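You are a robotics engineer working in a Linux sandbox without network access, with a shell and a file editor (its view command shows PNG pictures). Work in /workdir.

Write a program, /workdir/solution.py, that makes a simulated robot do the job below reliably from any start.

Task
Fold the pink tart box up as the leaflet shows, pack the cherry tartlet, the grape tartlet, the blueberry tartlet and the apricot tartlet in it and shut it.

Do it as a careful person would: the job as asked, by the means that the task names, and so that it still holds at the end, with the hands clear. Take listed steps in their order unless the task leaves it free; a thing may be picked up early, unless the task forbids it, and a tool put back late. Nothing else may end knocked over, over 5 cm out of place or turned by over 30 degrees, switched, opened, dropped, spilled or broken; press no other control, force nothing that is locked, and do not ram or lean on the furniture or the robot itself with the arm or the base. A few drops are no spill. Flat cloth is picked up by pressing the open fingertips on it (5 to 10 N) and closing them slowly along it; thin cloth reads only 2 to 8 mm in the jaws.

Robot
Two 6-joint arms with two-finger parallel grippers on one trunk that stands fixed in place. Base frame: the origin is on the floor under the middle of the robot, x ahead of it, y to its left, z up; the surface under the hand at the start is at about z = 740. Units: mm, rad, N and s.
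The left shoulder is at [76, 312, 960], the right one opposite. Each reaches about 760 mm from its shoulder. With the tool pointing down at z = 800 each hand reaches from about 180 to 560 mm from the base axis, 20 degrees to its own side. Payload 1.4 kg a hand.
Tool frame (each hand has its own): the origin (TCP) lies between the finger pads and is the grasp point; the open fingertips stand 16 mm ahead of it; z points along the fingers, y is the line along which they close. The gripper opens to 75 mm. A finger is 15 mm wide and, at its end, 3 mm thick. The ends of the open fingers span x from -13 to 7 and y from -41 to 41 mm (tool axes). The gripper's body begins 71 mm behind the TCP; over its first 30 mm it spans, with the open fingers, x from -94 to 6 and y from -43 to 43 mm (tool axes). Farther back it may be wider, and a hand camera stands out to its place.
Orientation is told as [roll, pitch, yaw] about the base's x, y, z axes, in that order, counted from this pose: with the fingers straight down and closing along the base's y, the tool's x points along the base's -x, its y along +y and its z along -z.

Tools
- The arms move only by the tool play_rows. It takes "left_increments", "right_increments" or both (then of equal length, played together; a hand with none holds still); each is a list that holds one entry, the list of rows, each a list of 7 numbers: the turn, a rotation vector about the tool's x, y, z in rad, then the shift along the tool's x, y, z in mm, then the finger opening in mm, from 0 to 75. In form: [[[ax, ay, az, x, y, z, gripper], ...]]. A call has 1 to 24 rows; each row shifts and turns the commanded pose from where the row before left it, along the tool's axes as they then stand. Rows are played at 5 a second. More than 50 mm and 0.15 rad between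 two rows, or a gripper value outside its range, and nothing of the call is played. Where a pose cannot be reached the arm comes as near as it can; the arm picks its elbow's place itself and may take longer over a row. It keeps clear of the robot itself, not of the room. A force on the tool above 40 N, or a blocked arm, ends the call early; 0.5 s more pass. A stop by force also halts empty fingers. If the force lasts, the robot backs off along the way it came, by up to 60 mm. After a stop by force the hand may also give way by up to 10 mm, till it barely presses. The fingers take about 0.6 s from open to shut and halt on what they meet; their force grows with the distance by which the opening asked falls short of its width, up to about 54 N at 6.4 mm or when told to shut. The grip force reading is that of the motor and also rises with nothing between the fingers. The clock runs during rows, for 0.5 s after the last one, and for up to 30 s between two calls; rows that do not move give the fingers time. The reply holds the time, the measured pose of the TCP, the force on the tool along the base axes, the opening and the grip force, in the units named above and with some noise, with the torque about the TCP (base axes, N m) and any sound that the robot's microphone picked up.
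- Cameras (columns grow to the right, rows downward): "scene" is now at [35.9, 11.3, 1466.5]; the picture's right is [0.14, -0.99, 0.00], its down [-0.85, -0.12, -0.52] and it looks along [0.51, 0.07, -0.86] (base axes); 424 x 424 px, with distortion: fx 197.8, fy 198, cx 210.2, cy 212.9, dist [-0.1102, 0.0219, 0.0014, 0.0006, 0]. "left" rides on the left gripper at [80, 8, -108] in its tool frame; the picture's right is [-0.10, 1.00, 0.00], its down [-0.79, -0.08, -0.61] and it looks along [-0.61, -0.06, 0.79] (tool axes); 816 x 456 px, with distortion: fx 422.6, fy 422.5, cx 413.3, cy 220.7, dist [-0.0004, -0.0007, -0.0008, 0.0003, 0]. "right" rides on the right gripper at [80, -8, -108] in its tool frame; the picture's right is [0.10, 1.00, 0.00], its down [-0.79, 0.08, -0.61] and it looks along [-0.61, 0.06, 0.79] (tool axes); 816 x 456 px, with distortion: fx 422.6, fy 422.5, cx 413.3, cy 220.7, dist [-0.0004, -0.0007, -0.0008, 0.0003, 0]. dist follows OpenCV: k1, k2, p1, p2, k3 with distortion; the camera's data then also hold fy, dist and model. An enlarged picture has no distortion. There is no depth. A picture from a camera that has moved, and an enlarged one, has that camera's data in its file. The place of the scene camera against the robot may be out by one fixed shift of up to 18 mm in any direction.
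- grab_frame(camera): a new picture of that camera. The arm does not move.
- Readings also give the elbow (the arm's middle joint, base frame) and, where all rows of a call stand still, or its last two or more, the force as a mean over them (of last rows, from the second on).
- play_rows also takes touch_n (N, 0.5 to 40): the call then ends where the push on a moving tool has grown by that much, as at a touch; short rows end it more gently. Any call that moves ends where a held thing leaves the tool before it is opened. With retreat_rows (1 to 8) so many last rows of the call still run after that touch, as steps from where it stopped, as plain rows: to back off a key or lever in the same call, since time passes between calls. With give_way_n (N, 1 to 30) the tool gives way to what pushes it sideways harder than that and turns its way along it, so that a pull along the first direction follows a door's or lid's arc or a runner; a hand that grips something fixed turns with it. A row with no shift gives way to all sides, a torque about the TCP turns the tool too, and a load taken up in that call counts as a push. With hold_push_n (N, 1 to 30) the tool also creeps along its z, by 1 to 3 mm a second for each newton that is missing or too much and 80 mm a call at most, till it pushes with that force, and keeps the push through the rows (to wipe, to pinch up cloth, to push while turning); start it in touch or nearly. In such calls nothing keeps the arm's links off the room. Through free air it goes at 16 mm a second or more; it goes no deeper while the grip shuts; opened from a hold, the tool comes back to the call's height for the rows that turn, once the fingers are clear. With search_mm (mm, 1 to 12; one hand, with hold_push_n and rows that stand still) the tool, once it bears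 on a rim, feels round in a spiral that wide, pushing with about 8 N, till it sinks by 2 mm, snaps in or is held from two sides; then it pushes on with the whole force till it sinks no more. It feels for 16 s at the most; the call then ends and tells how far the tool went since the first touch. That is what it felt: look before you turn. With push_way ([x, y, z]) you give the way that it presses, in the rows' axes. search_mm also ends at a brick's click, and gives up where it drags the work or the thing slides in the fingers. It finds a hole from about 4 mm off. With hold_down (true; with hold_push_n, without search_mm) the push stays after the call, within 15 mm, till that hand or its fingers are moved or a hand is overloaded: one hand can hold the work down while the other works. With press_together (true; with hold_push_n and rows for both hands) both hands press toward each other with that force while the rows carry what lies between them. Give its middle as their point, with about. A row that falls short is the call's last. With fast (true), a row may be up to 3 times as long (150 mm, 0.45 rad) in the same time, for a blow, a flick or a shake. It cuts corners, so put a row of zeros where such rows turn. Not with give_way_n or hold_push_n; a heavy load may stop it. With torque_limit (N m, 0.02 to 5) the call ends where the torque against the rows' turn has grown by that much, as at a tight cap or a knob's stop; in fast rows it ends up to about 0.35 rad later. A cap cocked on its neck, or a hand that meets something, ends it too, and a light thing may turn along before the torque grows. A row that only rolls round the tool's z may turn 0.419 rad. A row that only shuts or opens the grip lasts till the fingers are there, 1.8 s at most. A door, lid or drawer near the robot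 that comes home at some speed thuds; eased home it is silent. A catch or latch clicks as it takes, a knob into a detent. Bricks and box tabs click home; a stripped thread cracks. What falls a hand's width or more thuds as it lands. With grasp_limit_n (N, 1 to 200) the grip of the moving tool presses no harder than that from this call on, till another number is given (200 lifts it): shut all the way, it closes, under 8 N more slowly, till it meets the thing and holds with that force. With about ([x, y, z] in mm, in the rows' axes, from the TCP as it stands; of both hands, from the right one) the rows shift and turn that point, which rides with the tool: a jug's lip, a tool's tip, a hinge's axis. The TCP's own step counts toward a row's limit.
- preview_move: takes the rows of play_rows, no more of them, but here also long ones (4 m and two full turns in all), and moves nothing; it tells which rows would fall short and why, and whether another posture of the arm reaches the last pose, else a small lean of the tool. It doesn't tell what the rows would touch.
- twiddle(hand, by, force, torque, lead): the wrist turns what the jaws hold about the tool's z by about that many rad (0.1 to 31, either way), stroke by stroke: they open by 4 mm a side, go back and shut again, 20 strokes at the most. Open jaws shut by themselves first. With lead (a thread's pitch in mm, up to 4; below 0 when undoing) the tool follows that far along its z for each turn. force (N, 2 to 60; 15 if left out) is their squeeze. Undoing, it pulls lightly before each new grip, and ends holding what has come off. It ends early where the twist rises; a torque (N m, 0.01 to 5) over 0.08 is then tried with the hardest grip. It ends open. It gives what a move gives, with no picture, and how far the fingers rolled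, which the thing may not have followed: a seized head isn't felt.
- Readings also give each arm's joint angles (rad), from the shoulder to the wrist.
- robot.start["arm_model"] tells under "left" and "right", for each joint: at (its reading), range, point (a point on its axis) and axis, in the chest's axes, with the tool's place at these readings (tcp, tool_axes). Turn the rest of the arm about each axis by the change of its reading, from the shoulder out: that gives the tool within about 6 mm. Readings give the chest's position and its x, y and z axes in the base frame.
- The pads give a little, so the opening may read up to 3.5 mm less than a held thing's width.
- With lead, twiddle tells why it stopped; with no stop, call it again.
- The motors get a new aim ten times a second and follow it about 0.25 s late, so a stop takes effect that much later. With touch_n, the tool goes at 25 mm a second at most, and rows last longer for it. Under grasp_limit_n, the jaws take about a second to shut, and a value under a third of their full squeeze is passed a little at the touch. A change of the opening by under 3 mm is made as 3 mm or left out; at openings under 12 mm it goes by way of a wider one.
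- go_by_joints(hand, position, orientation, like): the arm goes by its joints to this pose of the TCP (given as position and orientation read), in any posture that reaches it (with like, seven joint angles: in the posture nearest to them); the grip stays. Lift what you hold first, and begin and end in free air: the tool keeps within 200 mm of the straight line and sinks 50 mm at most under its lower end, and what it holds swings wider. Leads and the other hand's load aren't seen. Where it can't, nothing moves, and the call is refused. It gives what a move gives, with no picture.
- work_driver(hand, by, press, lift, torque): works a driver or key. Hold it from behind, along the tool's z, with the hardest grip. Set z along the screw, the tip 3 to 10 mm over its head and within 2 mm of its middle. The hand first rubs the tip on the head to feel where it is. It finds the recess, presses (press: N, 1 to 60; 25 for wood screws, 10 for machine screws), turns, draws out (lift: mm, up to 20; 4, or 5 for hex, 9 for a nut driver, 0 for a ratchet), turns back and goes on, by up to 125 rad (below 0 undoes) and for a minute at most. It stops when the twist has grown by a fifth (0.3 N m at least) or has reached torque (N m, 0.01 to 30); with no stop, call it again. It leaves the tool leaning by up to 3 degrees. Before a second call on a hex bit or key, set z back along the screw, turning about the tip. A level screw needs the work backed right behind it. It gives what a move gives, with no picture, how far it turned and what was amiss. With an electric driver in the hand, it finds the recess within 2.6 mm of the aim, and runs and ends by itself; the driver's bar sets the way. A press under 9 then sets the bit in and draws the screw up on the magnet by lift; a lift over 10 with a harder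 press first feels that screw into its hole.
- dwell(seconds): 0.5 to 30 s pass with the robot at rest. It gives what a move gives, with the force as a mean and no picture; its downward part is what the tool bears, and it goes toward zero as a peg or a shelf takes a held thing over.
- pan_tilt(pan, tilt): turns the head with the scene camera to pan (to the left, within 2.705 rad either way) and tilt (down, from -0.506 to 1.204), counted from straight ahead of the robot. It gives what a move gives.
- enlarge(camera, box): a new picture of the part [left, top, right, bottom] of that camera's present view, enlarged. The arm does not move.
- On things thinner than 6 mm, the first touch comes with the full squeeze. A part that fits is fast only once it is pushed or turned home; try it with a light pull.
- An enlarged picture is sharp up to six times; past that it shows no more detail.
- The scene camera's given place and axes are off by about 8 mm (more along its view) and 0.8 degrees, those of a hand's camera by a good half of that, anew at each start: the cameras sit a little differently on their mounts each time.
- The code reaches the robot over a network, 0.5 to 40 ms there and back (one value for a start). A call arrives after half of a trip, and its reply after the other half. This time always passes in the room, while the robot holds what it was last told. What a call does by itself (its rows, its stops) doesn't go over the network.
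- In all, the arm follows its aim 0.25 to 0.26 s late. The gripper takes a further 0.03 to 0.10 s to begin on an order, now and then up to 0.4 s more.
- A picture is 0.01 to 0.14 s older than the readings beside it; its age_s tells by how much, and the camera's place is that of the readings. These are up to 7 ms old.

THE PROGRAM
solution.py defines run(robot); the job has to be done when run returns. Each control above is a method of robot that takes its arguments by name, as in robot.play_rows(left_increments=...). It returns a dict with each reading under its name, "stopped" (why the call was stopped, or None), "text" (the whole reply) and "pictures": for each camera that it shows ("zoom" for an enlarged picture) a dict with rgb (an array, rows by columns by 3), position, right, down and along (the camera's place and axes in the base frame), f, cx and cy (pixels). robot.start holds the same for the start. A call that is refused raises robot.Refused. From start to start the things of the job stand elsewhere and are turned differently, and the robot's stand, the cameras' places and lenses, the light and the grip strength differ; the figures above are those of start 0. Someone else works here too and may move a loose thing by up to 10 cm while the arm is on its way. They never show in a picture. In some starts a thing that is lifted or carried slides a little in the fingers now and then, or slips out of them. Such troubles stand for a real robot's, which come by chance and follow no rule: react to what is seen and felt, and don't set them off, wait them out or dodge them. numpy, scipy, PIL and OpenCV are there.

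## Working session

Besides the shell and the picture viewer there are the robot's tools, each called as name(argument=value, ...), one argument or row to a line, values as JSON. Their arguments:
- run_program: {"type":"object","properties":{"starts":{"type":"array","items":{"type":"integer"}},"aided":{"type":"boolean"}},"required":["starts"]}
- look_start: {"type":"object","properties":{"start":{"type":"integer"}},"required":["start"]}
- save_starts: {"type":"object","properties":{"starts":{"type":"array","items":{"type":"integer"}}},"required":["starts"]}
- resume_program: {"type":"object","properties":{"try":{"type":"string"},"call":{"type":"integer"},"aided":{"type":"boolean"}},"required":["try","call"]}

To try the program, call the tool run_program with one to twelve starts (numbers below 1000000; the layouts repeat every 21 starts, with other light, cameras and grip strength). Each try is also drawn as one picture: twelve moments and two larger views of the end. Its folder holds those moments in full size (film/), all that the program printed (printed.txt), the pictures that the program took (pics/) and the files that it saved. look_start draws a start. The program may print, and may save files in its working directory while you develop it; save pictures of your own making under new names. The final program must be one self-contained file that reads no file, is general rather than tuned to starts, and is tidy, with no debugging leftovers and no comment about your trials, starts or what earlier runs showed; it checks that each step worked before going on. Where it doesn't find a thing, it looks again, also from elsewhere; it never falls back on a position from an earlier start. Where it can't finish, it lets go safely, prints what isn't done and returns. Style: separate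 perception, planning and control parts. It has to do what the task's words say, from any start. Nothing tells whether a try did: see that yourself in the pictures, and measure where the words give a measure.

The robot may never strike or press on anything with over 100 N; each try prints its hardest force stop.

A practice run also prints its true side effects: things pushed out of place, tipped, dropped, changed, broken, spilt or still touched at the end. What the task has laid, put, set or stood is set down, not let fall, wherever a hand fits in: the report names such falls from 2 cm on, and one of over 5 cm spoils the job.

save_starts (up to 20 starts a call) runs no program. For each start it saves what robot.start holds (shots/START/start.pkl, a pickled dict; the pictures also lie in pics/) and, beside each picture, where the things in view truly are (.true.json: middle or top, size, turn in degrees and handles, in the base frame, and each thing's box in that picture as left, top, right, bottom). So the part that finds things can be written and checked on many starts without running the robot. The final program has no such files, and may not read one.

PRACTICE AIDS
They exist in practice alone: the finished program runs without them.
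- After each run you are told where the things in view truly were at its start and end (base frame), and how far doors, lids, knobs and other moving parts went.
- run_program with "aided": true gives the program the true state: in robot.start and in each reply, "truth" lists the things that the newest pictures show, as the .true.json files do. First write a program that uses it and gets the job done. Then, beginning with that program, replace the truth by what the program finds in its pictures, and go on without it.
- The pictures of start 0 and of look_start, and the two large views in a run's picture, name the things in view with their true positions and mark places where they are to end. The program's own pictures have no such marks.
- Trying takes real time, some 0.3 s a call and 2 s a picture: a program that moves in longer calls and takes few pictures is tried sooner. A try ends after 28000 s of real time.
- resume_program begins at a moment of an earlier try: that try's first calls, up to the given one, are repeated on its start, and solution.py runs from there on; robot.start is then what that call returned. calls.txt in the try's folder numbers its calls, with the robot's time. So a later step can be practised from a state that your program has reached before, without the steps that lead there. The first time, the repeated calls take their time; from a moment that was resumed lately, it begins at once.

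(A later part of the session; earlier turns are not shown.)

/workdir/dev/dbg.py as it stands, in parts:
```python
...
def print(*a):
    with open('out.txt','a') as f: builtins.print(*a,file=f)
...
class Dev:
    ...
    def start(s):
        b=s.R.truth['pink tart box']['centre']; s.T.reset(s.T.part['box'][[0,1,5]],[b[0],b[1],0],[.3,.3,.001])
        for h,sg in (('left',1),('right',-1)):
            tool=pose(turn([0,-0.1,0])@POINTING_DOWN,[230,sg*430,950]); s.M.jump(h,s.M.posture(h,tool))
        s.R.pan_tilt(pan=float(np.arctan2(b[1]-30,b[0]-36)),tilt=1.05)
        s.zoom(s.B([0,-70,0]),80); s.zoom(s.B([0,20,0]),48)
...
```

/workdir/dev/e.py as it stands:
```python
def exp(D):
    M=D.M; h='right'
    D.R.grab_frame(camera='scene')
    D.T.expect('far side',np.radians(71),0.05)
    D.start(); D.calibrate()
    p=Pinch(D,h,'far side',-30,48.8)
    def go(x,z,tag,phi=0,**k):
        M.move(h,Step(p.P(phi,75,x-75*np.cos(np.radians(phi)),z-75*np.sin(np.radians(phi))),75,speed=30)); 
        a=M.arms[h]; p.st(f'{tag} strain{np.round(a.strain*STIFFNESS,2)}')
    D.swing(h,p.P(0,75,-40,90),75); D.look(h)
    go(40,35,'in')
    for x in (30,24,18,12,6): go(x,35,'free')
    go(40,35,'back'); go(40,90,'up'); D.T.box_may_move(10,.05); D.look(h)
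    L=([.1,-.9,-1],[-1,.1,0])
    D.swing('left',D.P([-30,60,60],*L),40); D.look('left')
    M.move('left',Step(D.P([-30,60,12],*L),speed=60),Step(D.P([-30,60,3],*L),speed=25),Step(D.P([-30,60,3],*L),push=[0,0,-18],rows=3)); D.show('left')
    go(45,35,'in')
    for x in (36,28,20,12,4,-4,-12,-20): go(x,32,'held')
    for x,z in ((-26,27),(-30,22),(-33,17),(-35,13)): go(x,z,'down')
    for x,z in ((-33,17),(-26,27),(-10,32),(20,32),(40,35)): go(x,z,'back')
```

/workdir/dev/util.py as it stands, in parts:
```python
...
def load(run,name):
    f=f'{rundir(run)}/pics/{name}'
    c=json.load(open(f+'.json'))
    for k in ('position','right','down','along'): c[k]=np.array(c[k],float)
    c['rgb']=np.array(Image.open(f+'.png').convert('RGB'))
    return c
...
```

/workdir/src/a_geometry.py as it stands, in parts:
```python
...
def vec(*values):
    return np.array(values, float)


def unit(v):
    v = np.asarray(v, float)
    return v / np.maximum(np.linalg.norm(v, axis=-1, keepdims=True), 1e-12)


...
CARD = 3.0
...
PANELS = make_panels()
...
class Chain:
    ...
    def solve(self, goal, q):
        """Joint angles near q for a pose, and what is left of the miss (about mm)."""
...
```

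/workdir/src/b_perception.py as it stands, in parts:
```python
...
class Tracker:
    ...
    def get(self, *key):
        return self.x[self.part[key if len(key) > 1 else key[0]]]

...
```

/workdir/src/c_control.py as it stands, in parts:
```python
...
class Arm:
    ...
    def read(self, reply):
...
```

```bash
cd /workdir && grep -v -E "look|zoom|fingers" runs/024_start7/out.txt | sed -e 's/ \+/ /g' -e 's/A\[[^]]*\]//' | cut -c1-170
```

```text
== far side -1 [0.4 0.7]
#25 in strain[-0.71 1.51 0.99 -0.16 0.11 -0.03]  B[41. 1. 36.1] ph0 F[-1. 0. 1.] g74.9/0.1 | (398,-191) y1 th=71.3
#26 free strain[ 0.48 -2.09 0.43 -0.09 0.11 0.12]  B[29.6 -1.7 33. ] ph-0 F[ 5. 0. -1.] g74.9/0.1 | (398,-191) y1 th=71.3
#27 free strain[ 0.4 -2.36 0.47 -0.12 0.11 0.1 ]  B[22.4 -1.7 31.7] ph-0 F[ 6. 2. -2.] g74.9/0.0 | (398,-191) y1 th=71.3
#28 free strain[ 0.46 -2.62 1.25 -0.15 0.12 0.11]  B[18.7 -1.2 32.6] ph-0 F[ 6. 0. -2.] g74.9/0.1 | (398,-191) y1 th=71.3
#29 free strain[ 0.56 -2.35 1.07 -0.13 0.11 0.12]  B[13.1 -1.8 33.6] ph0 F[ 6. 2. -2.] g74.9/0.0 | (395,-191) y1 th=71.3
#30 free strain[ 0.52 -2.29 0.76 -0.05 0.11 0.13]  B[ 7.9 -1.1 33.2] ph0 F[ 6. 2. -1.] g74.9/0.1 | (389,-191) y2 th=71.2
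#31 back strain[-0.6 1.93 -1.29 0.13 0.1 -0.12]  B[41.7 0.4 37.9] ph0 F[-6. -1. 2.] g74.9/0.0 | (389,-191) y2 th=71.1
#32 up strain[-0.54 -2.69 -0.63 0.11 0.09 -0.08]  B[41.8 0.1 88. ] ph-0 F[ 1. 0. -2.] g74.9/0.1 | (389,-191) y2 th=71.1
#36 l tip[-28.7 60. 14. ] aim[-30. 60. 3.] F[-3. 5. 26.] g39 | box(390,-194,741) y2 t0 NS=1.3 FS=71.1 NFE=0.6 FFE=-0.7 FBE=-0.7 
#37 in strain[ 0.3 1.77 0.83 -0.15 0.11 -0.09]  B[46.4 -0.1 37.1] ph0 F[ 0. -1. 2.] g74.9/0.2 | (390,-194) y2 th=71.1
#38 held strain[ 0.3 -2.55 0.94 -0.16 0.1 0.14]  B[35.2 -0.9 29. ] ph-0 F[ 6. 1. -2.] g74.9/0.2 | (390,-194) y2 th=71.1
#39 held strain[ 0.57 -2.33 0.99 -0.15 0.1 0.12]  B[28.3 -2.2 30.5] ph-0 F[ 6. 1. -2.] g74.9/0.1 | (390,-194) y2 th=71.1
#40 held strain[ 0.36 -2.64 1.32 -0.16 0.08 0.09]  B[20.8 -1.4 30. ] ph-0 F[ 6. 2. -2.] g74.9/0.1 | (390,-194) y2 th=71.1
#41 held strain[ 0.59 -2.36 1.04 -0.04 0.08 0.12]  B[15.6 -1.7 30.9] ph1 F[ 6. 1. -1.] g74.9/0.1 | (390,-194) y2 th=73.3
#42 held strain[ 0.63 -2.37 1.37 -0.01 0.06 0.12]  B[10.3 -1.6 32.2] ph1 F[ 5. 0. -2.] g74.9/0.1 | (390,-194) y2 th=79.6
#43 held strain[ 0.61 -2.17 1.24 0.05 0.01 0.14]  B[ 4. -1.9 33.3] ph2 F[ 6. 0. -2.] g74.9/0.0 | (390,-194) y2 th=87.1
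#44 held strain[ 0.74 -2.28 1.25 0.19 -0.01 0.15]  B[-0.3 -2. 33.4] ph2 F[ 6. 0. -2.] g74.9/0.1 | (390,-194) y2 th=92.3
#45 held strain[ 0.76 -2.35 1.57 0.32 -0.05 0.18]  B[-3.2 -1.2 34.8] ph3 F[ 7. 1. -3.] g74.9/0.1 | (390,-194) y2 th=96.7
#46 down strain[ 0.91 -1.56 1.83 0.35 -0.08 0.18]  B[-5.2 -1.2 34.8] ph4 F[ 7. -0. -1.] g74.9/0.1 | (390,-194) y2 th=99.4
#47 down strain[ 0.88 -1.02 2.24 0.36 -0.13 0.2 ]  B[-5.6 -0.6 33.4] ph5 F[ 6. -0. 0.] g74.9/0.1 | (390,-194) y2 th=100.6
#48 down strain[ 0.77 1.2 2.51 0.37 -0.19 0.18]  B[-5.7 -0.2 32. ] ph6 F[ 3. -0. 3.] g74.9/0.0 | (390,-194) y2 th=101.1
#49 down strain[ 0.79 2.98 2.08 0.48 -0.21 0.19]  B[-6.3 -0. 28.4] ph6 F[ 1. -2. 5.] g74.9/0.0 | (390,-194) y2 th=102.7
#50 back strain[-0.29 0.4 -0.31 0.8 -0.21 0.06]  B[-6.4 0.3 29.7] ph6 F[ 0. -1. -2.] g74.9/0.2 | (390,-194) y2 th=102.7
#51 back strain[-0.66 -1.29 0.09 0.48 -0.2 -0.11]  B[-6.8 0.2 37.3] ph4 F[ 0. 1. -2.] g74.9/0.0 | (390,-194) y2 th=100.9
#52 back strain[-0.69 1.57 -0.38 0.27 -0.13 -0.1 ]  B[ 0.4 -1.2 37.5] ph2 F[-4. -1. 1.] g74.9/0.1 | (390,-194) y2 th=90.8
#53 back strain[-0.72 1.56 -0.42 0.07 -0.1 -0.14]  B[24.5 -2.6 36.8] ph1 F[-5. -0. 2.] g74.9/0.1 | (390,-194) y2 th=71.3
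#54 back strain[-0.6 1.45 -0.29 0.06 -0.09 -0.13]  B[44.5 -3.3 39.7] ph1 F[-6. -1. 2.] g74.9/0.1 | (390,-194) y2 th=71.3
```

```bash
cd /workdir && cat > dev/blk.py <<'EOF'
import sys,pickle,numpy as np
from scipy.spatial.transform import Rotation as Ro
D=np.diag([-1.,1,-1])
def P(p,o):
    T=np.eye(4); T[:3,:3]=Ro.from_euler('xyz',o).as_matrix()@D; T[:3,3]=p; return T
for run in sys.argv[1:]:
    L=pickle.load(open(f'runs/{run}/log.pkl','rb')); cmd={}; prev={}
    for i,(n,k,e) in enumerate(L):
        if n=='go_by_joints': cmd[k['hand']]=P(k['position'],k['orientation'])
        if n=='play_rows':
            for h in ('left','right'):
                if k.get(h+'_increments'):
                    for r in k[h+'_increments'][0]:
                        T=np.eye(4); T[:3,:3]=Ro.from_rotvec(r[:3]).as_matrix(); T[:3,3]=r[3:6]; cmd[h]=cmd[h]@T
                    m=P(e[h+'_position'],e[h+'_orientation']); d=cmd[h][:3,3]-m[:3,3]; a=np.linalg.norm(Ro.from_matrix(m[:3,:3].T@cmd[h][:3,:3]).as_rotvec())
                    if np.linalg.norm(d)>52 or e['stopped']: print(run,i+1,h,len(k[h+'_increments'][0]),np.round(d),round(np.linalg.norm(d)),round(a,2),e[h+'_contact_force'],'STOP' if e['stopped'] else '')
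EOF
python3 dev/blk.py 022_start7 023_start10 023_start14 023_start3 021_start3 021_start10 | cut -c1-120
```

```text
022_start7 19 right 6 [-28.  -1. -58.] 64 0.1 [0.6, 0.1, 23.5] 
022_start7 29 right 1 [-33.  -3. -44.] 55 0.13 [-3.9, -1.2, 17.3] 
022_start7 30 right 1 [-35.  -6. -50.] 61 0.14 [-2.8, 0.3, 19.4] 
022_start7 31 right 1 [-34.  -6. -51.] 62 0.14 [-1.7, 0.1, 20.5] 
022_start7 32 right 1 [-33.  -6. -51.] 61 0.13 [-2.7, 1.4, 20.5] 
022_start7 33 right 1 [-32.  -6. -51.] 61 0.13 [-2.7, -0.5, 18.5] 
022_start7 34 right 1 [-32.  -6. -51.] 60 0.13 [-1.4, 0.5, 20.1] 
022_start7 35 right 1 [-31.  -5. -51.] 60 0.13 [-3.5, 0.6, 20.4] 
022_start7 36 right 1 [-29.  -5. -52.] 60 0.12 [-2.9, 0.4, 19.9] 
022_start7 37 right 5 [-74. -16. -54.] 93 0.29 [2.8, 0.8, 15.2] 
022_start7 38 right 1 [-79. -17. -56.] 98 0.31 [2.9, -0.7, 14.4] 
022_start7 39 right 1 [-82. -18. -56.] 101 0.32 [4.0, -1.6, 13.7] 
022_start7 40 right 1 [-84. -20. -57.] 104 0.32 [5.0, -2.4, 14.3] 
022_start7 41 right 1 [-87. -21. -58.] 107 0.34 [4.3, -0.5, 14.5] 
022_start7 42 right 1 [-90. -22. -60.] 110 0.35 [3.0, -1.1, 15.6] 
022_start7 43 right 1 [-93. -23. -62.] 114 0.36 [4.1, -1.8, 15.6] 
022_start7 44 right 1 [-97. -25. -63.] 118 0.38 [2.5, -1.3, 18.1] 
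022_start7 45 right 1 [-99. -25. -64.] 120 0.38 [3.0, -0.7, 18.9] 
022_start7 46 right 1 [-107.  -27.  -69.] 130 0.42 [0.1, 1.0, 2.1] STOP
023_start10 18 right 6 [-11.   7. -88.] 89 0.08 [-6.0, 0.0, 28.7] 
023_start10 19 right 3 [-38.   0. -82.] 90 0.16 [-6.2, 0.3, 24.8] 
023_start10 20 right 8 [-132.  -30.  -87.] 161 0.51 [-0.9, 0.6, 4.5] STOP
023_start14 18 right 6 [ -6.  12. -90.] 91 0.09 [-7.5, -0.9, 30.1] 
023_start14 19 right 3 [-27.   9. -83.] 87 0.13 [-8.1, -1.5, 25.7] 
023_start14 20 right 8 [-127.  -14.  -78.] 150 0.47 [-0.4, 0.8, 3.1] STOP
023_start3 18 right 6 [-30.   2. -82.] 88 0.11 [-8.1, -0.9, 28.6] 
023_start3 19 right 3 [-29.  -1. -74.] 80 0.12 [-8.1, -0.3, 25.4] 
023_start3 20 right 8 [-109.  -29.  -78.] 138 0.42 [2.0, 1.5, 22.8] 
023_start3 26 right 6 [-21.   7. -70.] 73 0.05 [-1.5, 1.8, 28.3] 
023_start3 27 right 3 [-14.   2. -60.] 62 0.03 [-2.3, 4.7, 25.3] 
023_start3 28 right 8 [-30.  38. -58.] 76 0.19 [2.9, -2.0, 22.0] 
023_start3 34 right 6 [-27.  -3. -83.] 88 0.11 [-4.6, 1.4, 30.1] 
023_start3 35 right 3 [-28.  -1. -73.] 78 0.13 [-7.9, 1.1, 24.8] 
023_start3 36 right 8 [-98.  27. -73.] 125 0.38 [2.3, -0.2, 23.7] 
023_start3 43 right 6 [-81.  43. -31.] 97 0.32 [3.5, 0.5, 29.6] 
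023_start3 44 right 3 [-75.  40. -27.] 89 0.29 [5.0, -0.8, 23.4] 
023_start3 45 right 8 [ 20.  16. -57.] 63 0.14 [-0.9, 0.9, 26.9] 
023_start3 51 right 6 [-60. -11. -31.] 69 0.22 [5.6, -0.3, 29.2] 
023_start3 52 right 3 [-57. -11. -27.] 64 0.21 [4.9, 2.5, 26.0] 
023_start3 53 right 8 [ 38.  19. -69.] 81 0.24 [-2.2, 0.1, 26.0] 
023_start3 59 right 6 [-22. -14. -81.] 85 0.08 [-3.1, -8.0, 28.8] 
023_start3 60 right 3 [-16. -14. -67.] 71 0.08 [-4.2, -5.1, 23.7] 
023_start3 61 right 8 [-43. -53. -71.] 99 0.27 [-0.6, 1.4, 22.4] 
021_start3 18 right 6 [-28.   0. -66.] 71 0.09 [0.6, 0.6, 22.7] 
021_start3 22 right 7 [-90. -26. -78.] 122 0.39 [-0.5, 1.6, 20.2] 
021_start3 24 right 2 [-94. -28. -80.] 127 0.4 [-0.9, 0.6, 23.1] 
021_start3 25 right 2 [-96. -29. -80.] 128 0.4 [-2.1, -0.7, 22.6] 
021_start3 26 right 2 [-98. -29. -79.] 129 0.41 [-0.3, 0.9, 23.3] 
021_start3 36 right 7 [-18.  22. -45.] 54 0.13 [0.1, -0.2, 16.5] 
021_start3 38 right 2 [-19.  22. -44.] 53 0.14 [-0.4, -0.3, 14.0] 
021_start3 39 right 2 [-19.  22. -44.] 53 0.14 [0.0, 0.4, 16.1] 
021_start3 40 right 2 [-19.  23. -45.] 54 0.15 [-0.7, 0.0, 15.7] 
021_start3 46 right 6 [-38.   1. -83.] 91 0.13 [4.5, -2.0, 30.3] 
021_start3 47 right 1 [-29.  -4. -66.] 72 0.11 [4.0, -1.0, 24.4] 
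021_start3 48 right 1 [-30.  -3. -65.] 72 0.11 [3.8, 0.0, 24.3] 
021_start3 49 right 1 [-31.  -3. -65.] 72 0.11 [3.7, -0.6, 24.2] 
021_start3 50 right 7 [-124.   46.  -92.] 161 0.51 [-0.9, -1.8, 31.0] 
021_start3 52 right 2 [-125.   48.  -92.] 163 0.52 [-0.7, -0.1, 31.4] 
021_start3 53 right 2 [-128.   48.  -92.] 164 0.52 [-1.2, 0.2, 31.5] 
021_start3 54 right 2 [-129.   50.  -91.] 166 0.53 [-1.2, 0.0, 31.1] 
021_start3 61 right 6 [-66.  31. -25.] 77 0.27 [-1.1, -0.3, 25.8] 
021_start3 62 right 1 [-59.  30. -24.] 71 0.24 [-1.9, 0.5, 23.7] 
021_start3 63 right 1 [-59.  30. -25.] 71 0.24 [-1.8, 0.4, 23.1] 
021_start3 64 right 1 [-57.  30. -25.] 69 0.23 [-1.6, -0.3, 24.2] 
021_start3 65 right 7 [ 29.  10. -64.] 70 0.18 [-3.7, 0.7, 21.5] 
021_start3 67 right 2 [ 29.  10. -64.] 71 0.19 [-2.8, 0.0, 21.5] 
021_start3 68 right 2 [ 31.  10. -65.] 73 0.19 [-3.1, 0.4, 21.4] 
021_start3 69 right 2 [ 32.  12. -66.] 75 0.21 [-1.5, -0.7, 20.5] 
021_start3 76 right 6 [-53. -26. -25.] 64 0.21 [0.3, -1.5, 25.5] 
021_start3 77 right 1 [-47. -25. -23.] 58 0.2 [-4.3, 0.4, 23.6] 
021_start3 78 right 1 [-47. -26. -23.] 58 0.19 [-2.8, 0.0, 24.6] 
021_start3 79 right 1 [-45. -25. -23.] 56 0.19 [-4.4, 0.5, 23.2] 
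021_start3 80 right 7 [ 33.  -9. -60.] 69 0.2 [-2.7, 0.4, 22.1] 
021_start3 82 right 2 [ 33. -10. -60.] 69 0.2 [-3.1, 0.3, 21.2] 
021_start3 83 right 2 [ 34. -10. -60.] 70 0.2 [-2.7, 0.3, 22.1] 
021_start3 84 right 2 [ 36. -11. -62.] 72 0.22 [-4.2, -0.4, 20.5] 
021_start3 90 right 6 [-19. -14. -62.] 66 0.07 [1.2, -1.6, 23.3] 
021_start3 91 right 1 [-11. -15. -50.] 53 0.05 [0.7, 1.5, 18.7] 
021_start3 94 right 8 [-39. -43. -71.] 92 0.26 [0.1, 0.4, 22.3] 
021_start3 96 right 2 [-40. -43. -72.] 93 0.26 [-0.5, 0.4, 22.3] 
021_start3 97 right 2 [-41. -44. -72.] 93 0.26 [0.6, 1.2, 21.5] 
021_start3 98 right 2 [-41. -45. -72.] 94 0.27 [0.6, 0.3, 20.6] 
021_start10 18 right 6 [-11.   3. -68.] 69 0.06 [-4.8, 0.0, 22.1] 
021_start10 22 right 7 [-84. -22. -71.] 112 0.34 [-0.9, 0.0, 20.1] 
021_start10 24 right 2 [-89. -23. -75.] 118 0.37 [-3.0, -0.1, 23.4] 
021_start10 25 right 2 [-94. -25. -78.] 125 0.39 [-3.9, -1.7, 24.7] 
021_start10 26 right 2 [-95. -26. -78.] 125 0.4 [-3.4, -1.6, 25.2] 
021_start10 39 right 2 [-17.  21. -45.] 52 0.13 [-0.2, 0.2, 15.0] 
021_start10 40 right 2 [-17.  22. -45.] 53 0.14 [-1.2, -1.8, 14.3] 
021_start10 46 right 6 [-24.  -8. -87.] 91 0.1 [-1.2, 0.8, 30.6] 
021_start10 47 right 1 [-15. -12. -70.] 72 0.09 [2.4, -0.1, 24.5] 
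021_start10 48 right 1 [-16. -12. -69.] 72 0.09 [3.5, 0.6, 25.1] 
021_start10 49 right 1 [-19. -11. -69.] 72 0.09 [-1.6, 1.8, 24.7] 
021_start10 50 right 7 [-119.   34.  -89.] 153 0.47 [-0.8, 0.6, 28.9] 
021_start10 52 right 2 [-123.   36.  -91.] 157 0.49 [-3.4, 0.8, 31.7] 
021_start10 53 right 2 [-126.   36.  -91.] 159 0.5 [-3.1, 0.7, 32.6] 
021_start10 54 right 2 [-127.   37.  -90.] 161 0.52 [-3.7, 1.9, 33.2] 
021_start10 61 right 6 [-60.  25. -24.] 69 0.23 [1.6, -0.1, 23.8] 
021_start10 62 right 1 [-54.  24. -22.] 64 0.22 [-3.3, 0.4, 22.7] 
021_start10 63 right 1 [-53.  24. -23.] 63 0.22 [-3.1, 0.2, 23.8] 
021_start10 64 right 1 [-50.  25. -24.] 61 0.2 [-3.7, 1.2, 23.8] 
021_start10 65 right 7 [ 35.   7. -69.] 78 0.2 [-3.2, 0.5, 21.4] 
021_start10 67 right 2 [ 36.   7. -70.] 79 0.22 [-4.3, 1.4, 21.6] 
021_start10 68 right 2 [ 37.   7. -71.] 80 0.22 [-2.9, -0.5, 21.6] 
021_start10 69 right 2 [ 38.   8. -73.] 82 0.24 [-4.5, 0.4, 21.5] 
```

```bash
cd /workdir && cat > dev/blk.py <<'EOF'
import sys,pickle,numpy as np,runpy
from scipy.spatial.transform import Rotation as Ro
np.set_printoptions(precision=2,suppress=True)
G=runpy.run_path('src/a_geometry.py'); D=np.diag([-1.,1,-1])
def P(p,o):
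    T=np.eye(4); T[:3,:3]=Ro.from_euler('xyz',o).as_matrix()@D; T[:3,3]=p; return T
st=pickle.load(open('shots/3/start.pkl','rb')); C={h:G['Chain'](st,h) for h in ('left','right')}
rows=[]
for run in sys.argv[1:]:
    L=pickle.load(open(f'runs/{run}/log.pkl','rb')); cmd={}; prev={}
    for i,(n,k,e) in enumerate(L):
        if n=='go_by_joints': cmd[k['hand']]=P(k['position'],k['orientation'])
        if n=='play_rows':
            for h in ('left','right'):
                if k.get(h+'_increments'):
                    for r in k[h+'_increments'][0]:
                        T=np.eye(4); T[:3,:3]=Ro.from_rotvec(r[:3]).as_matrix(); T[:3,3]=r[3:6]; cmd[h]=cmd[h]@T
                    q=np.delete(e[h+'_joint angles'],2); qc=C[h].solve(cmd[h],q)[0]
                    rows.append((np.abs(qc-q).max(),run,i+1,np.round(qc-q,2),'STOP' if e['stopped'] else ''))
rows.sort(key=lambda r:-r[0])
for r in rows[:22]: print(*r[1:])
EOF
python3 dev/blk.py 022_start7 023_start10 023_start14 023_start3 021_start3 021_start10 | cut -c1-120
```

```text
023_start3 53 [-0.    0.1   0.02 -0.32 -0.02 -0.08] 
021_start10 69 [ 0.    0.08  0.01 -0.3  -0.09 -0.05] 
021_start10 68 [ 0.    0.08  0.   -0.29 -0.08 -0.05] 
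021_start10 67 [ 0.    0.09  0.   -0.29 -0.07 -0.05] 
021_start3 69 [ 0.01  0.08  0.02 -0.29 -0.09 -0.04] 
021_start3 84 [-0.    0.07  0.01 -0.28  0.09  0.05] 
021_start3 54 [ 0.    0.15  0.09  0.28  0.17 -0.09] 
021_start10 65 [ 0.    0.09 -0.01 -0.28 -0.07 -0.05] 
021_start3 53 [ 0.    0.15  0.09  0.27  0.17 -0.1 ] 
023_start10 20 [ 0.01  0.14  0.09  0.27 -0.14  0.06] STOP
021_start3 67 [ 0.01  0.08  0.02 -0.27 -0.08 -0.05] 
021_start3 68 [ 0.01  0.08  0.01 -0.27 -0.09 -0.05] 
021_start3 52 [ 0.    0.15  0.09  0.27  0.16 -0.08] 
021_start3 82 [-0.    0.07  0.01 -0.27  0.08  0.05] 
021_start3 65 [ 0.01  0.08  0.02 -0.27 -0.08 -0.04] 
021_start3 83 [-0.    0.08  0.   -0.26  0.09  0.05] 
021_start10 54 [-0.    0.15  0.08  0.26  0.19 -0.1 ] 
021_start3 80 [-0.    0.08  0.01 -0.26  0.08  0.05] 
021_start3 50 [-0.    0.15  0.09  0.26  0.15 -0.06] 
021_start10 53 [-0.    0.15  0.08  0.25  0.19 -0.1 ] 
023_start14 20 [ 0.01  0.12  0.1   0.24 -0.12  0.06] STOP
022_start7 46 [ 0.01  0.1   0.07  0.24 -0.12  0.06] STOP
```

```bash
cd /workdir && git init -q . 2>/dev/null; printf 'runs/\nshots/\ntmp/\nstart0/\npics/\n' > .gitignore; git add -A >/dev/null 2>&1; git -c user.name=x -c user.email=x@x commit -qm wip >/dev/null 2>&1; mv src/c_control.py src/d_control.py
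cat > src/c_planning.py <<'EOF'


# ======================================================================================
# Planning
# ======================================================================================

CREASE_STIFFNESS = 1.3e-3
WIDEST = 75.0


def rest_after(bend):
    """The angle to which a crease springs back from a bend."""
    return bend * (0.1 + 0.172 * bend)


def bend_for(rest):
    return (np.sqrt(0.01 + 0.688 * rest) - 0.1) / 0.344


def crease_moment(crease, bend, rest):
    """N m that hold a crease at a bend."""
    length = np.linalg.norm(PANELS[crease].outline[0] - PANELS[crease].outline[-1])
    return CREASE_STIFFNESS * length * max(bend - max(rest, rest_after(bend)), 0.0)


def in_steps(openings, first):
    """Openings changed only by steps that the gripper makes."""
    made = []
    for opening in openings:
        if abs(opening - first) > 1.5:
            first += np.sign(opening - first) * max(abs(opening - first), 3.1)
        first = float(np.clip(first, 0, WIDEST))
        made.append(first)
    return made


def plan_pinch(width, rest, bend, steepest):
    """A stroke that folds a panel while one fingertip stands on the card beside its crease.

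    Returns how far from the crease that finger stands, and rows of (tilt, opening, angle of the panel, lever).
    The other pad carries the panel's edge until it can slide; past upright its tip presses the panel down.
    """
    def corner(angle, along, side):
        return vec(along * np.cos(angle) + side * np.sin(angle), along * np.sin(angle) - side * np.cos(angle) - CARD / 2)

    def opening(angle, tilt):
        return max((corner(angle, width, side) + [foot, 0]) @ [np.cos(tilt), np.sin(tilt)] for side in (-CARD / 2, CARD / 2))

    level = 0.035
    foot = min(WIDEST - 4.5 - width * np.cos(rest) - (CARD / 2 + level * width) * np.sin(rest), width + 2)
    overlap = width * np.sin(rest - level) - foot * level
    peak = min(steepest, 0.66)
    lever, rows = foot * np.sin(peak), []
    for angle in np.linspace(rest, bend, int((bend - rest) / 0.17) + 2):
        if angle < np.pi / 2 + peak:
            edge = vec(foot + width * np.cos(angle), width * np.sin(angle))
            carrying = np.arctan2(edge[1], edge[0]) - np.arcsin(min(overlap / np.linalg.norm(edge), 1))
            tilt = max(carrying, np.interp(angle, [rest, np.pi / 2 + peak], [level, peak]))
            if tilt > steepest + 0.07 and angle - steepest < 0.85:
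                break
            tilt = min(tilt, steepest, max(peak, peak + (np.pi / 2 + peak - angle) / 2))
            rows.append((tilt, opening(angle, tilt) - 2.5, angle, width))
        else:
            tip = corner(angle, lever, CARD / 2) + [foot, 0]
            tilt = np.arctan2(tip[1], tip[0])
            if (corner(angle, width, -CARD / 2) + [foot, 0]) @ unit(tip) < 1:
                break
            rows.append((tilt, np.linalg.norm(tip), angle, lever))
    return foot, rows
EOF
cat > tmp/t.py <<'EOF'
import runpy,numpy as np
src=open('src/a_geometry.py').read()+open('src/c_planning.py').read(); G={}; exec(src,G)
d=np.degrees; r=np.radians
for W in (48.8,41.3):
  for st in (40,48):
    rest=r(8); print('W',W,'steep',st)
    for k in range(5):
        foot,rows=G['plan_pinch'](W,rest,r(155 if W>45 else 165),r(st))
        print(f'  rest {d(rest):.0f} a={foot:.0f}',' '.join(f'{d(t):.0f}/{w:.0f}/{d(a):.0f}' for t,w,a,l in rows))
        rest=G['rest_after'](rows[-1][2])
        if d(rows[-1][2])>154: break
EOF
python3 tmp/t.py
```

```text
W 48.8 steep 40
  rest 8 a=22 2/68/8 8/67/17 15/66/26 21/65/36 28/63/45 34/61/54 40/59/63
  rest 18 a=23 2/68/18 8/67/27 14/65/37 20/63/46 26/61/55 33/59/64 39/56/73
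  rest 23 a=24 2/68/23 8/66/33 14/65/42 20/62/52 26/60/61 32/57/70 39/53/80 40/48/89 40/42/99 40/35/108 40/27/117 38/19/127 34/18/136
  rest 69 a=50 2/68/69 8/64/79 14/60/88 19/56/98 25/50/107 31/45/117 37/39/126 36/36/136 34/31/145 29/26/155
W 48.8 steep 48
  rest 8 a=22 2/68/8 8/67/17 15/66/26 21/65/36 28/63/45 34/61/54 41/59/63 48/56/72
  rest 23 a=24 2/68/23 8/66/32 14/65/42 20/62/51 26/60/61 33/57/70 39/53/80 45/50/89 48/45/98 48/38/108 43/29/117 38/19/127 34/18/136
  rest 69 a=50 2/68/69 8/64/79 14/60/88 19/56/98 25/50/107 31/45/117 37/39/126 36/36/136 34/31/145 29/26/155
W 41.3 steep 40
  rest 8 a=29 2/68/8 7/67/17 13/66/26 18/65/36 24/63/45 29/60/54 35/58/63 40/54/73
  rest 23 a=31 2/68/23 7/66/33 12/64/42 17/62/51 22/59/61 27/56/70 32/52/80 37/48/89 40/43/99 40/37/108 40/31/118 38/23/127 35/22/137 33/19/146
  rest 79 a=43 2/52/79 9/49/88 16/46/98 23/42/107 30/38/117 37/33/127 35/31/136 33/27/146 29/23/155 21/19/165
W 41.3 steep 48
  rest 8 a=29 2/68/8 7/67/17 13/66/26 18/65/36 24/63/45 29/60/54 35/58/63 40/54/73 46/51/82 48/47/91 48/42/100 47/37/110 42/29/119 35/24/128 35/21/137 33/18/147
  rest 79 a=43 2/51/79 9/49/89 16/46/98 23/42/108 30/38/117 37/33/127 35/31/136 33/27/146 29/23/155 21/19/165
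```

```bash
cd /workdir && ls && wc -l src/* dev/* && cat mk.sh && cat src/a_geometry.py
```

```text
dev
mk.sh
pics
runs
shots
solution.py
src
start0
tmp
  219 src/a_geometry.py
  355 src/b_perception.py
   69 src/c_planning.py
  183 src/d_control.py
   26 dev/an1.py
   39 dev/an2.py
   21 dev/blk.py
   93 dev/dbg.py
   43 dev/dry.py
   20 dev/e.py
   60 dev/fing.py
   68 dev/flat.py
   44 dev/kin.py
   75 dev/lib0.py
   22 dev/mont.py
   23 dev/pin.py
   14 dev/reach.py
   25 dev/util.py
 1399 total
#!/bin/bash
cd /workdir; cat src/[a-z]_*.py dev/dbg.py dev/pin.py dev/e.py > solution.py; python3 -c "import ast;ast.parse(open('solution.py').read())" && python3 solution.py; date
"""Fold the pink tart box, pack the four tartlets in it and shut it.

Units are mm, rad, N and s.  Box axes: x across the box (away from the robot), y towards its
front wall, z up from the table.  Panels are described as they lie in the flat blank.
"""
import cv2
import numpy as np
from scipy.ndimage import map_coordinates
from scipy.spatial.transform import Rotation

# ======================================================================================
# Geometry
# ======================================================================================

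TABLE = 740.0
EX, EY, EZ = np.eye(3)
HANDS = ("left", "right")
POINTING_DOWN = np.diag([-1.0, 1.0, -1.0])


class Failed(Exception):
    """A step could not be done."""


def vec(*values):
    return np.array(values, float)


def unit(v):
    v = np.asarray(v, float)
    return v / np.maximum(np.linalg.norm(v, axis=-1, keepdims=True), 1e-12)


def cross(a, b):
    return a[..., [1, 2, 0]] * b[..., [2, 0, 1]] - a[..., [2, 0, 1]] * b[..., [1, 2, 0]]


def turn(v):
    """Rotation matrix of a rotation vector."""
    return cv2.Rodrigues(np.asarray(v, float))[0]


def turn_of(matrix):
    """Rotation vector of a rotation matrix."""
    return Rotation.from_matrix(matrix).as_rotvec()


def pose(rotation=np.eye(3), position=(0, 0, 0)):
    matrix = np.eye(4)
    matrix[:3, :3], matrix[:3, 3] = rotation, position
    return matrix


def turn_about(point, v):
    rotation = turn(v)
    return pose(rotation, point - rotation @ point)


def apply(matrix, points):
    return np.asarray(points, float) @ matrix[:3, :3].T + matrix[:3, 3]


def axes(z, x):
    """Rotation with the given z axis and its x axis as near to x as can be."""
    z = unit(z)
    x = unit(np.asarray(x, float) - z * np.dot(x, z))
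    return np.stack([x, cross(z, x), z], 1)


def blend(a, b, share):
    """The pose that lies that share of the way from a to b."""
    rotation = a[:3, :3] @ turn(share * turn_of(a[:3, :3].T @ b[:3, :3]))
    return pose(rotation, a[:3, 3] + share * (b[:3, 3] - a[:3, 3]))


def hinge_twist(point, axis):
    """Motion (shift of the origin, turn) made by a unit turn about an axis through a point."""
    return np.concatenate([cross(point, axis), axis], -1)


def rigid_twists(point, frame=np.eye(3)):
    """Six twists: shifts along the frame's axes, then turns about them through the point."""
    return np.vstack([np.hstack([frame.T, np.zeros((3, 3))]), hinge_twist(point[None], frame.T)])


# ======================================================================================
# The box
# ======================================================================================

CARD = 3.0
HALF_WIDTH, HALF_LENGTH, HEIGHT = 81.5, 86.5, 49.0


class Panel:
    """One stiff piece of the blank.  Its outline starts and ends on the crease it hangs from."""

    def __init__(self, name, parent, pivot, axis, outline, creases=()):
        self.name, self.parent = name, parent
        self.pivot, self.axis = vec(*pivot, CARD / 2), vec(*axis, 0)
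        self.outline = np.array(outline, float)
        self.cuts = [(a, b) for i, (a, b) in enumerate(zip(self.outline, self.outline[1:])) if i not in creases]
        hull = cv2.convexHull(self.outline.astype(np.float32))[:, 0].astype(float)
        self.middle = hull.mean(0)
        normals = unit(np.roll(hull, -1, 0) - hull)[:, ::-1] * [1, -1]
        self.normals = normals * np.sign(((hull - self.middle) * normals).sum(1))[:, None]
        self.limits = (hull * self.normals).sum(1)

    def outside(self, points):
        """How far points of the blank's plane lie outside the panel (below 0 within it)."""
        return (points[..., :2] @ self.normals.T - self.limits).max(-1)


def make_panels():
    def mirrored(half):
        return half + [(-x, y) for x, y in half[::-1]]

    panels = [
        Panel("base", None, (0, 0), (0, 0), mirrored([(81.5, -86.5), (81.5, 86.5)]), range(3)),
        Panel("front", "base", (0, 86.5), (1, 0), mirrored([(81.5, 86.5), (82.9, 92), (82.9, 136.8)]), [0, 2, 4]),
        Panel("rim", "front", (0, 135.5), (1, 0), mirrored([(78.3, 135.5), (78.3, 142.5)]), range(3)),
        Panel("inner", "rim", (0, 142.5), (1, 0),
              mirrored([(78.3, 142.5), (75.8, 189.8), (62, 189.8), (60.5, 192.7), (29, 192.7), (27.5, 189.8)])),
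        Panel("back", "base", (0, -86.5), (-1, 0), mirrored([(81.7, -86.5), (81.7, -135.5)]), [1]),
        Panel("lid", "back", (0, -135.5), (-1, 0), mirrored([(77.7, -135.5), (77.7, -298.5)]), range(3)),
        Panel("flap", "lid", (0, -298.5), (-1, 0), mirrored([(72, -298.5), (61, -340)]))]
    for side, s in (("far", 1), ("near", -1)):
        def placed(points):
            return [(s * x, y) for x, y in points]

        panels += [
            Panel(f"{side} side", "base", (s * 81.5, 0), (0, -s),
                  placed([(81.5, 84), (130.3, 84), (130.3, -84), (81.5, -84)]), [0, 2]),
            Panel(f"{side} front ear", f"{side} side", (0, 83.5), (1, 0),
                  placed([(84.6, 83.5), (84.6, 143.6), (118, 143.6), (128.4, 123.6), (128.4, 83.5)])),
            Panel(f"{side} back ear", f"{side} side", (0, -83.5), (-1, 0),
                  placed([(85, -83.5), (85, -139.4), (119, -139.4), (128.7, -119.5), (128.7, -83.5)])),
            Panel(f"{side} wing", "lid", (s * 77, 0), (0, -s),
                  placed([(77.7, -142), (85, -144), (93, -150.5), (101, -159), (109, -171), (118.3, -186.5),
                          (118.3, -276.3), (77.7, -291.5)]))]
    return {panel.name: panel for panel in panels}


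PANELS = make_panels()
HINGES = [name for name in PANELS if name != "base"]
SLOTS = [np.array([(s * 26.3, 78), (s * 63.2, 78), (s * 63.2, 82.7), (s * 26.3, 82.7), (s * 26.3, 78)]) for s in (1, -1)]


def lineage(name):
    """The hinges that move a panel."""
    return [] if name == "base" else lineage(PANELS[name].parent) + [name]


def fold(base, angles):
    """For each panel the pose that takes it from the flat blank to where it is."""
    poses = {"base": base}
    for name in HINGES:
        panel = PANELS[name]
        poses[name] = poses[panel.parent] @ turn_about(panel.pivot, panel.axis * angles.get(name, 0.0))
    return poses


# ======================================================================================
# The arms
# ======================================================================================

TIP = vec(3, 0, 15)


class Chain:
    """Kinematics of one arm.  Poses are those of the TCP."""

    USED = [0, 1, 3, 4, 5, 6]

    def __init__(self, start, hand):
        model = start["arm_model"][hand]
        chest = vec(*start["chest position"])
        self.zero = vec(*model["at"])[self.USED]
        self.low, self.high = np.array(model["range"])[self.USED].T
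        self.points = np.array(model["point"])[self.USED] + chest
        self.axes = unit(np.array(model["axis"])[self.USED])
        self.tool = pose(axes(model["tool_axes"][2], model["tool_axes"][0]), model["tcp"] + chest)

    def links(self, q):
        """The tool's pose, and a point and the direction of each joint's axis."""
        moved, points, directions = np.eye(4), np.empty((6, 3)), np.empty((6, 3))
        for j in range(6):
            points[j], directions[j] = apply(moved, self.points[j]), moved[:3, :3] @ self.axes[j]
            moved = moved @ turn_about(self.points[j], self.axes[j] * (q[j] - self.zero[j]))
        return moved @ self.tool, points, directions

    def forward(self, q):
        return self.links(q)[0]

    def solve(self, goal, q):
        """Joint angles near q for a pose, and what is left of the miss (about mm)."""
        q = np.array(q, float)
        for _ in range(40):
            tool, points, directions = self.links(q)
            miss = np.r_[(goal[:3, 3] - tool[:3, 3]) / 200, turn_of(goal[:3, :3] @ tool[:3, :3].T)]
            if np.abs(miss).max() < 5e-5:
                break
            jacobian = np.vstack([cross(directions, tool[:3, 3] - points).T / 200, directions.T])
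            step = np.linalg.solve(jacobian.T @ jacobian + 1e-4 * np.eye(6), jacobian.T @ miss)
            q = q + step * min(1.0, 0.4 / np.abs(step).max())
        return q, 200 * np.linalg.norm(miss)

    def guess(self, goal):
        """A posture from which solve finds the usual, elbow-up solution."""
        dx, dy = goal[:2, 3] - self.points[0, :2]
        return vec(np.arctan2(dy, dx) * self.axes[0, 2], 0.8, 1.3, 0.6, 1.57, 0.0)

    def margin(self, q):
        """How far the nearest joint is from its end."""
        return min((q - self.low).min(), (self.high - q).min())

    def torques(self, q, force, point=TIP, moment=(0, 0, 0)):
        """Joint torques (N m) that make a point of the tool push with a force, and twist with a moment."""
        tool, points, directions = self.links(q)
        return cross(directions, apply(tool, point) - points) @ force / 1000 + directions @ moment
```

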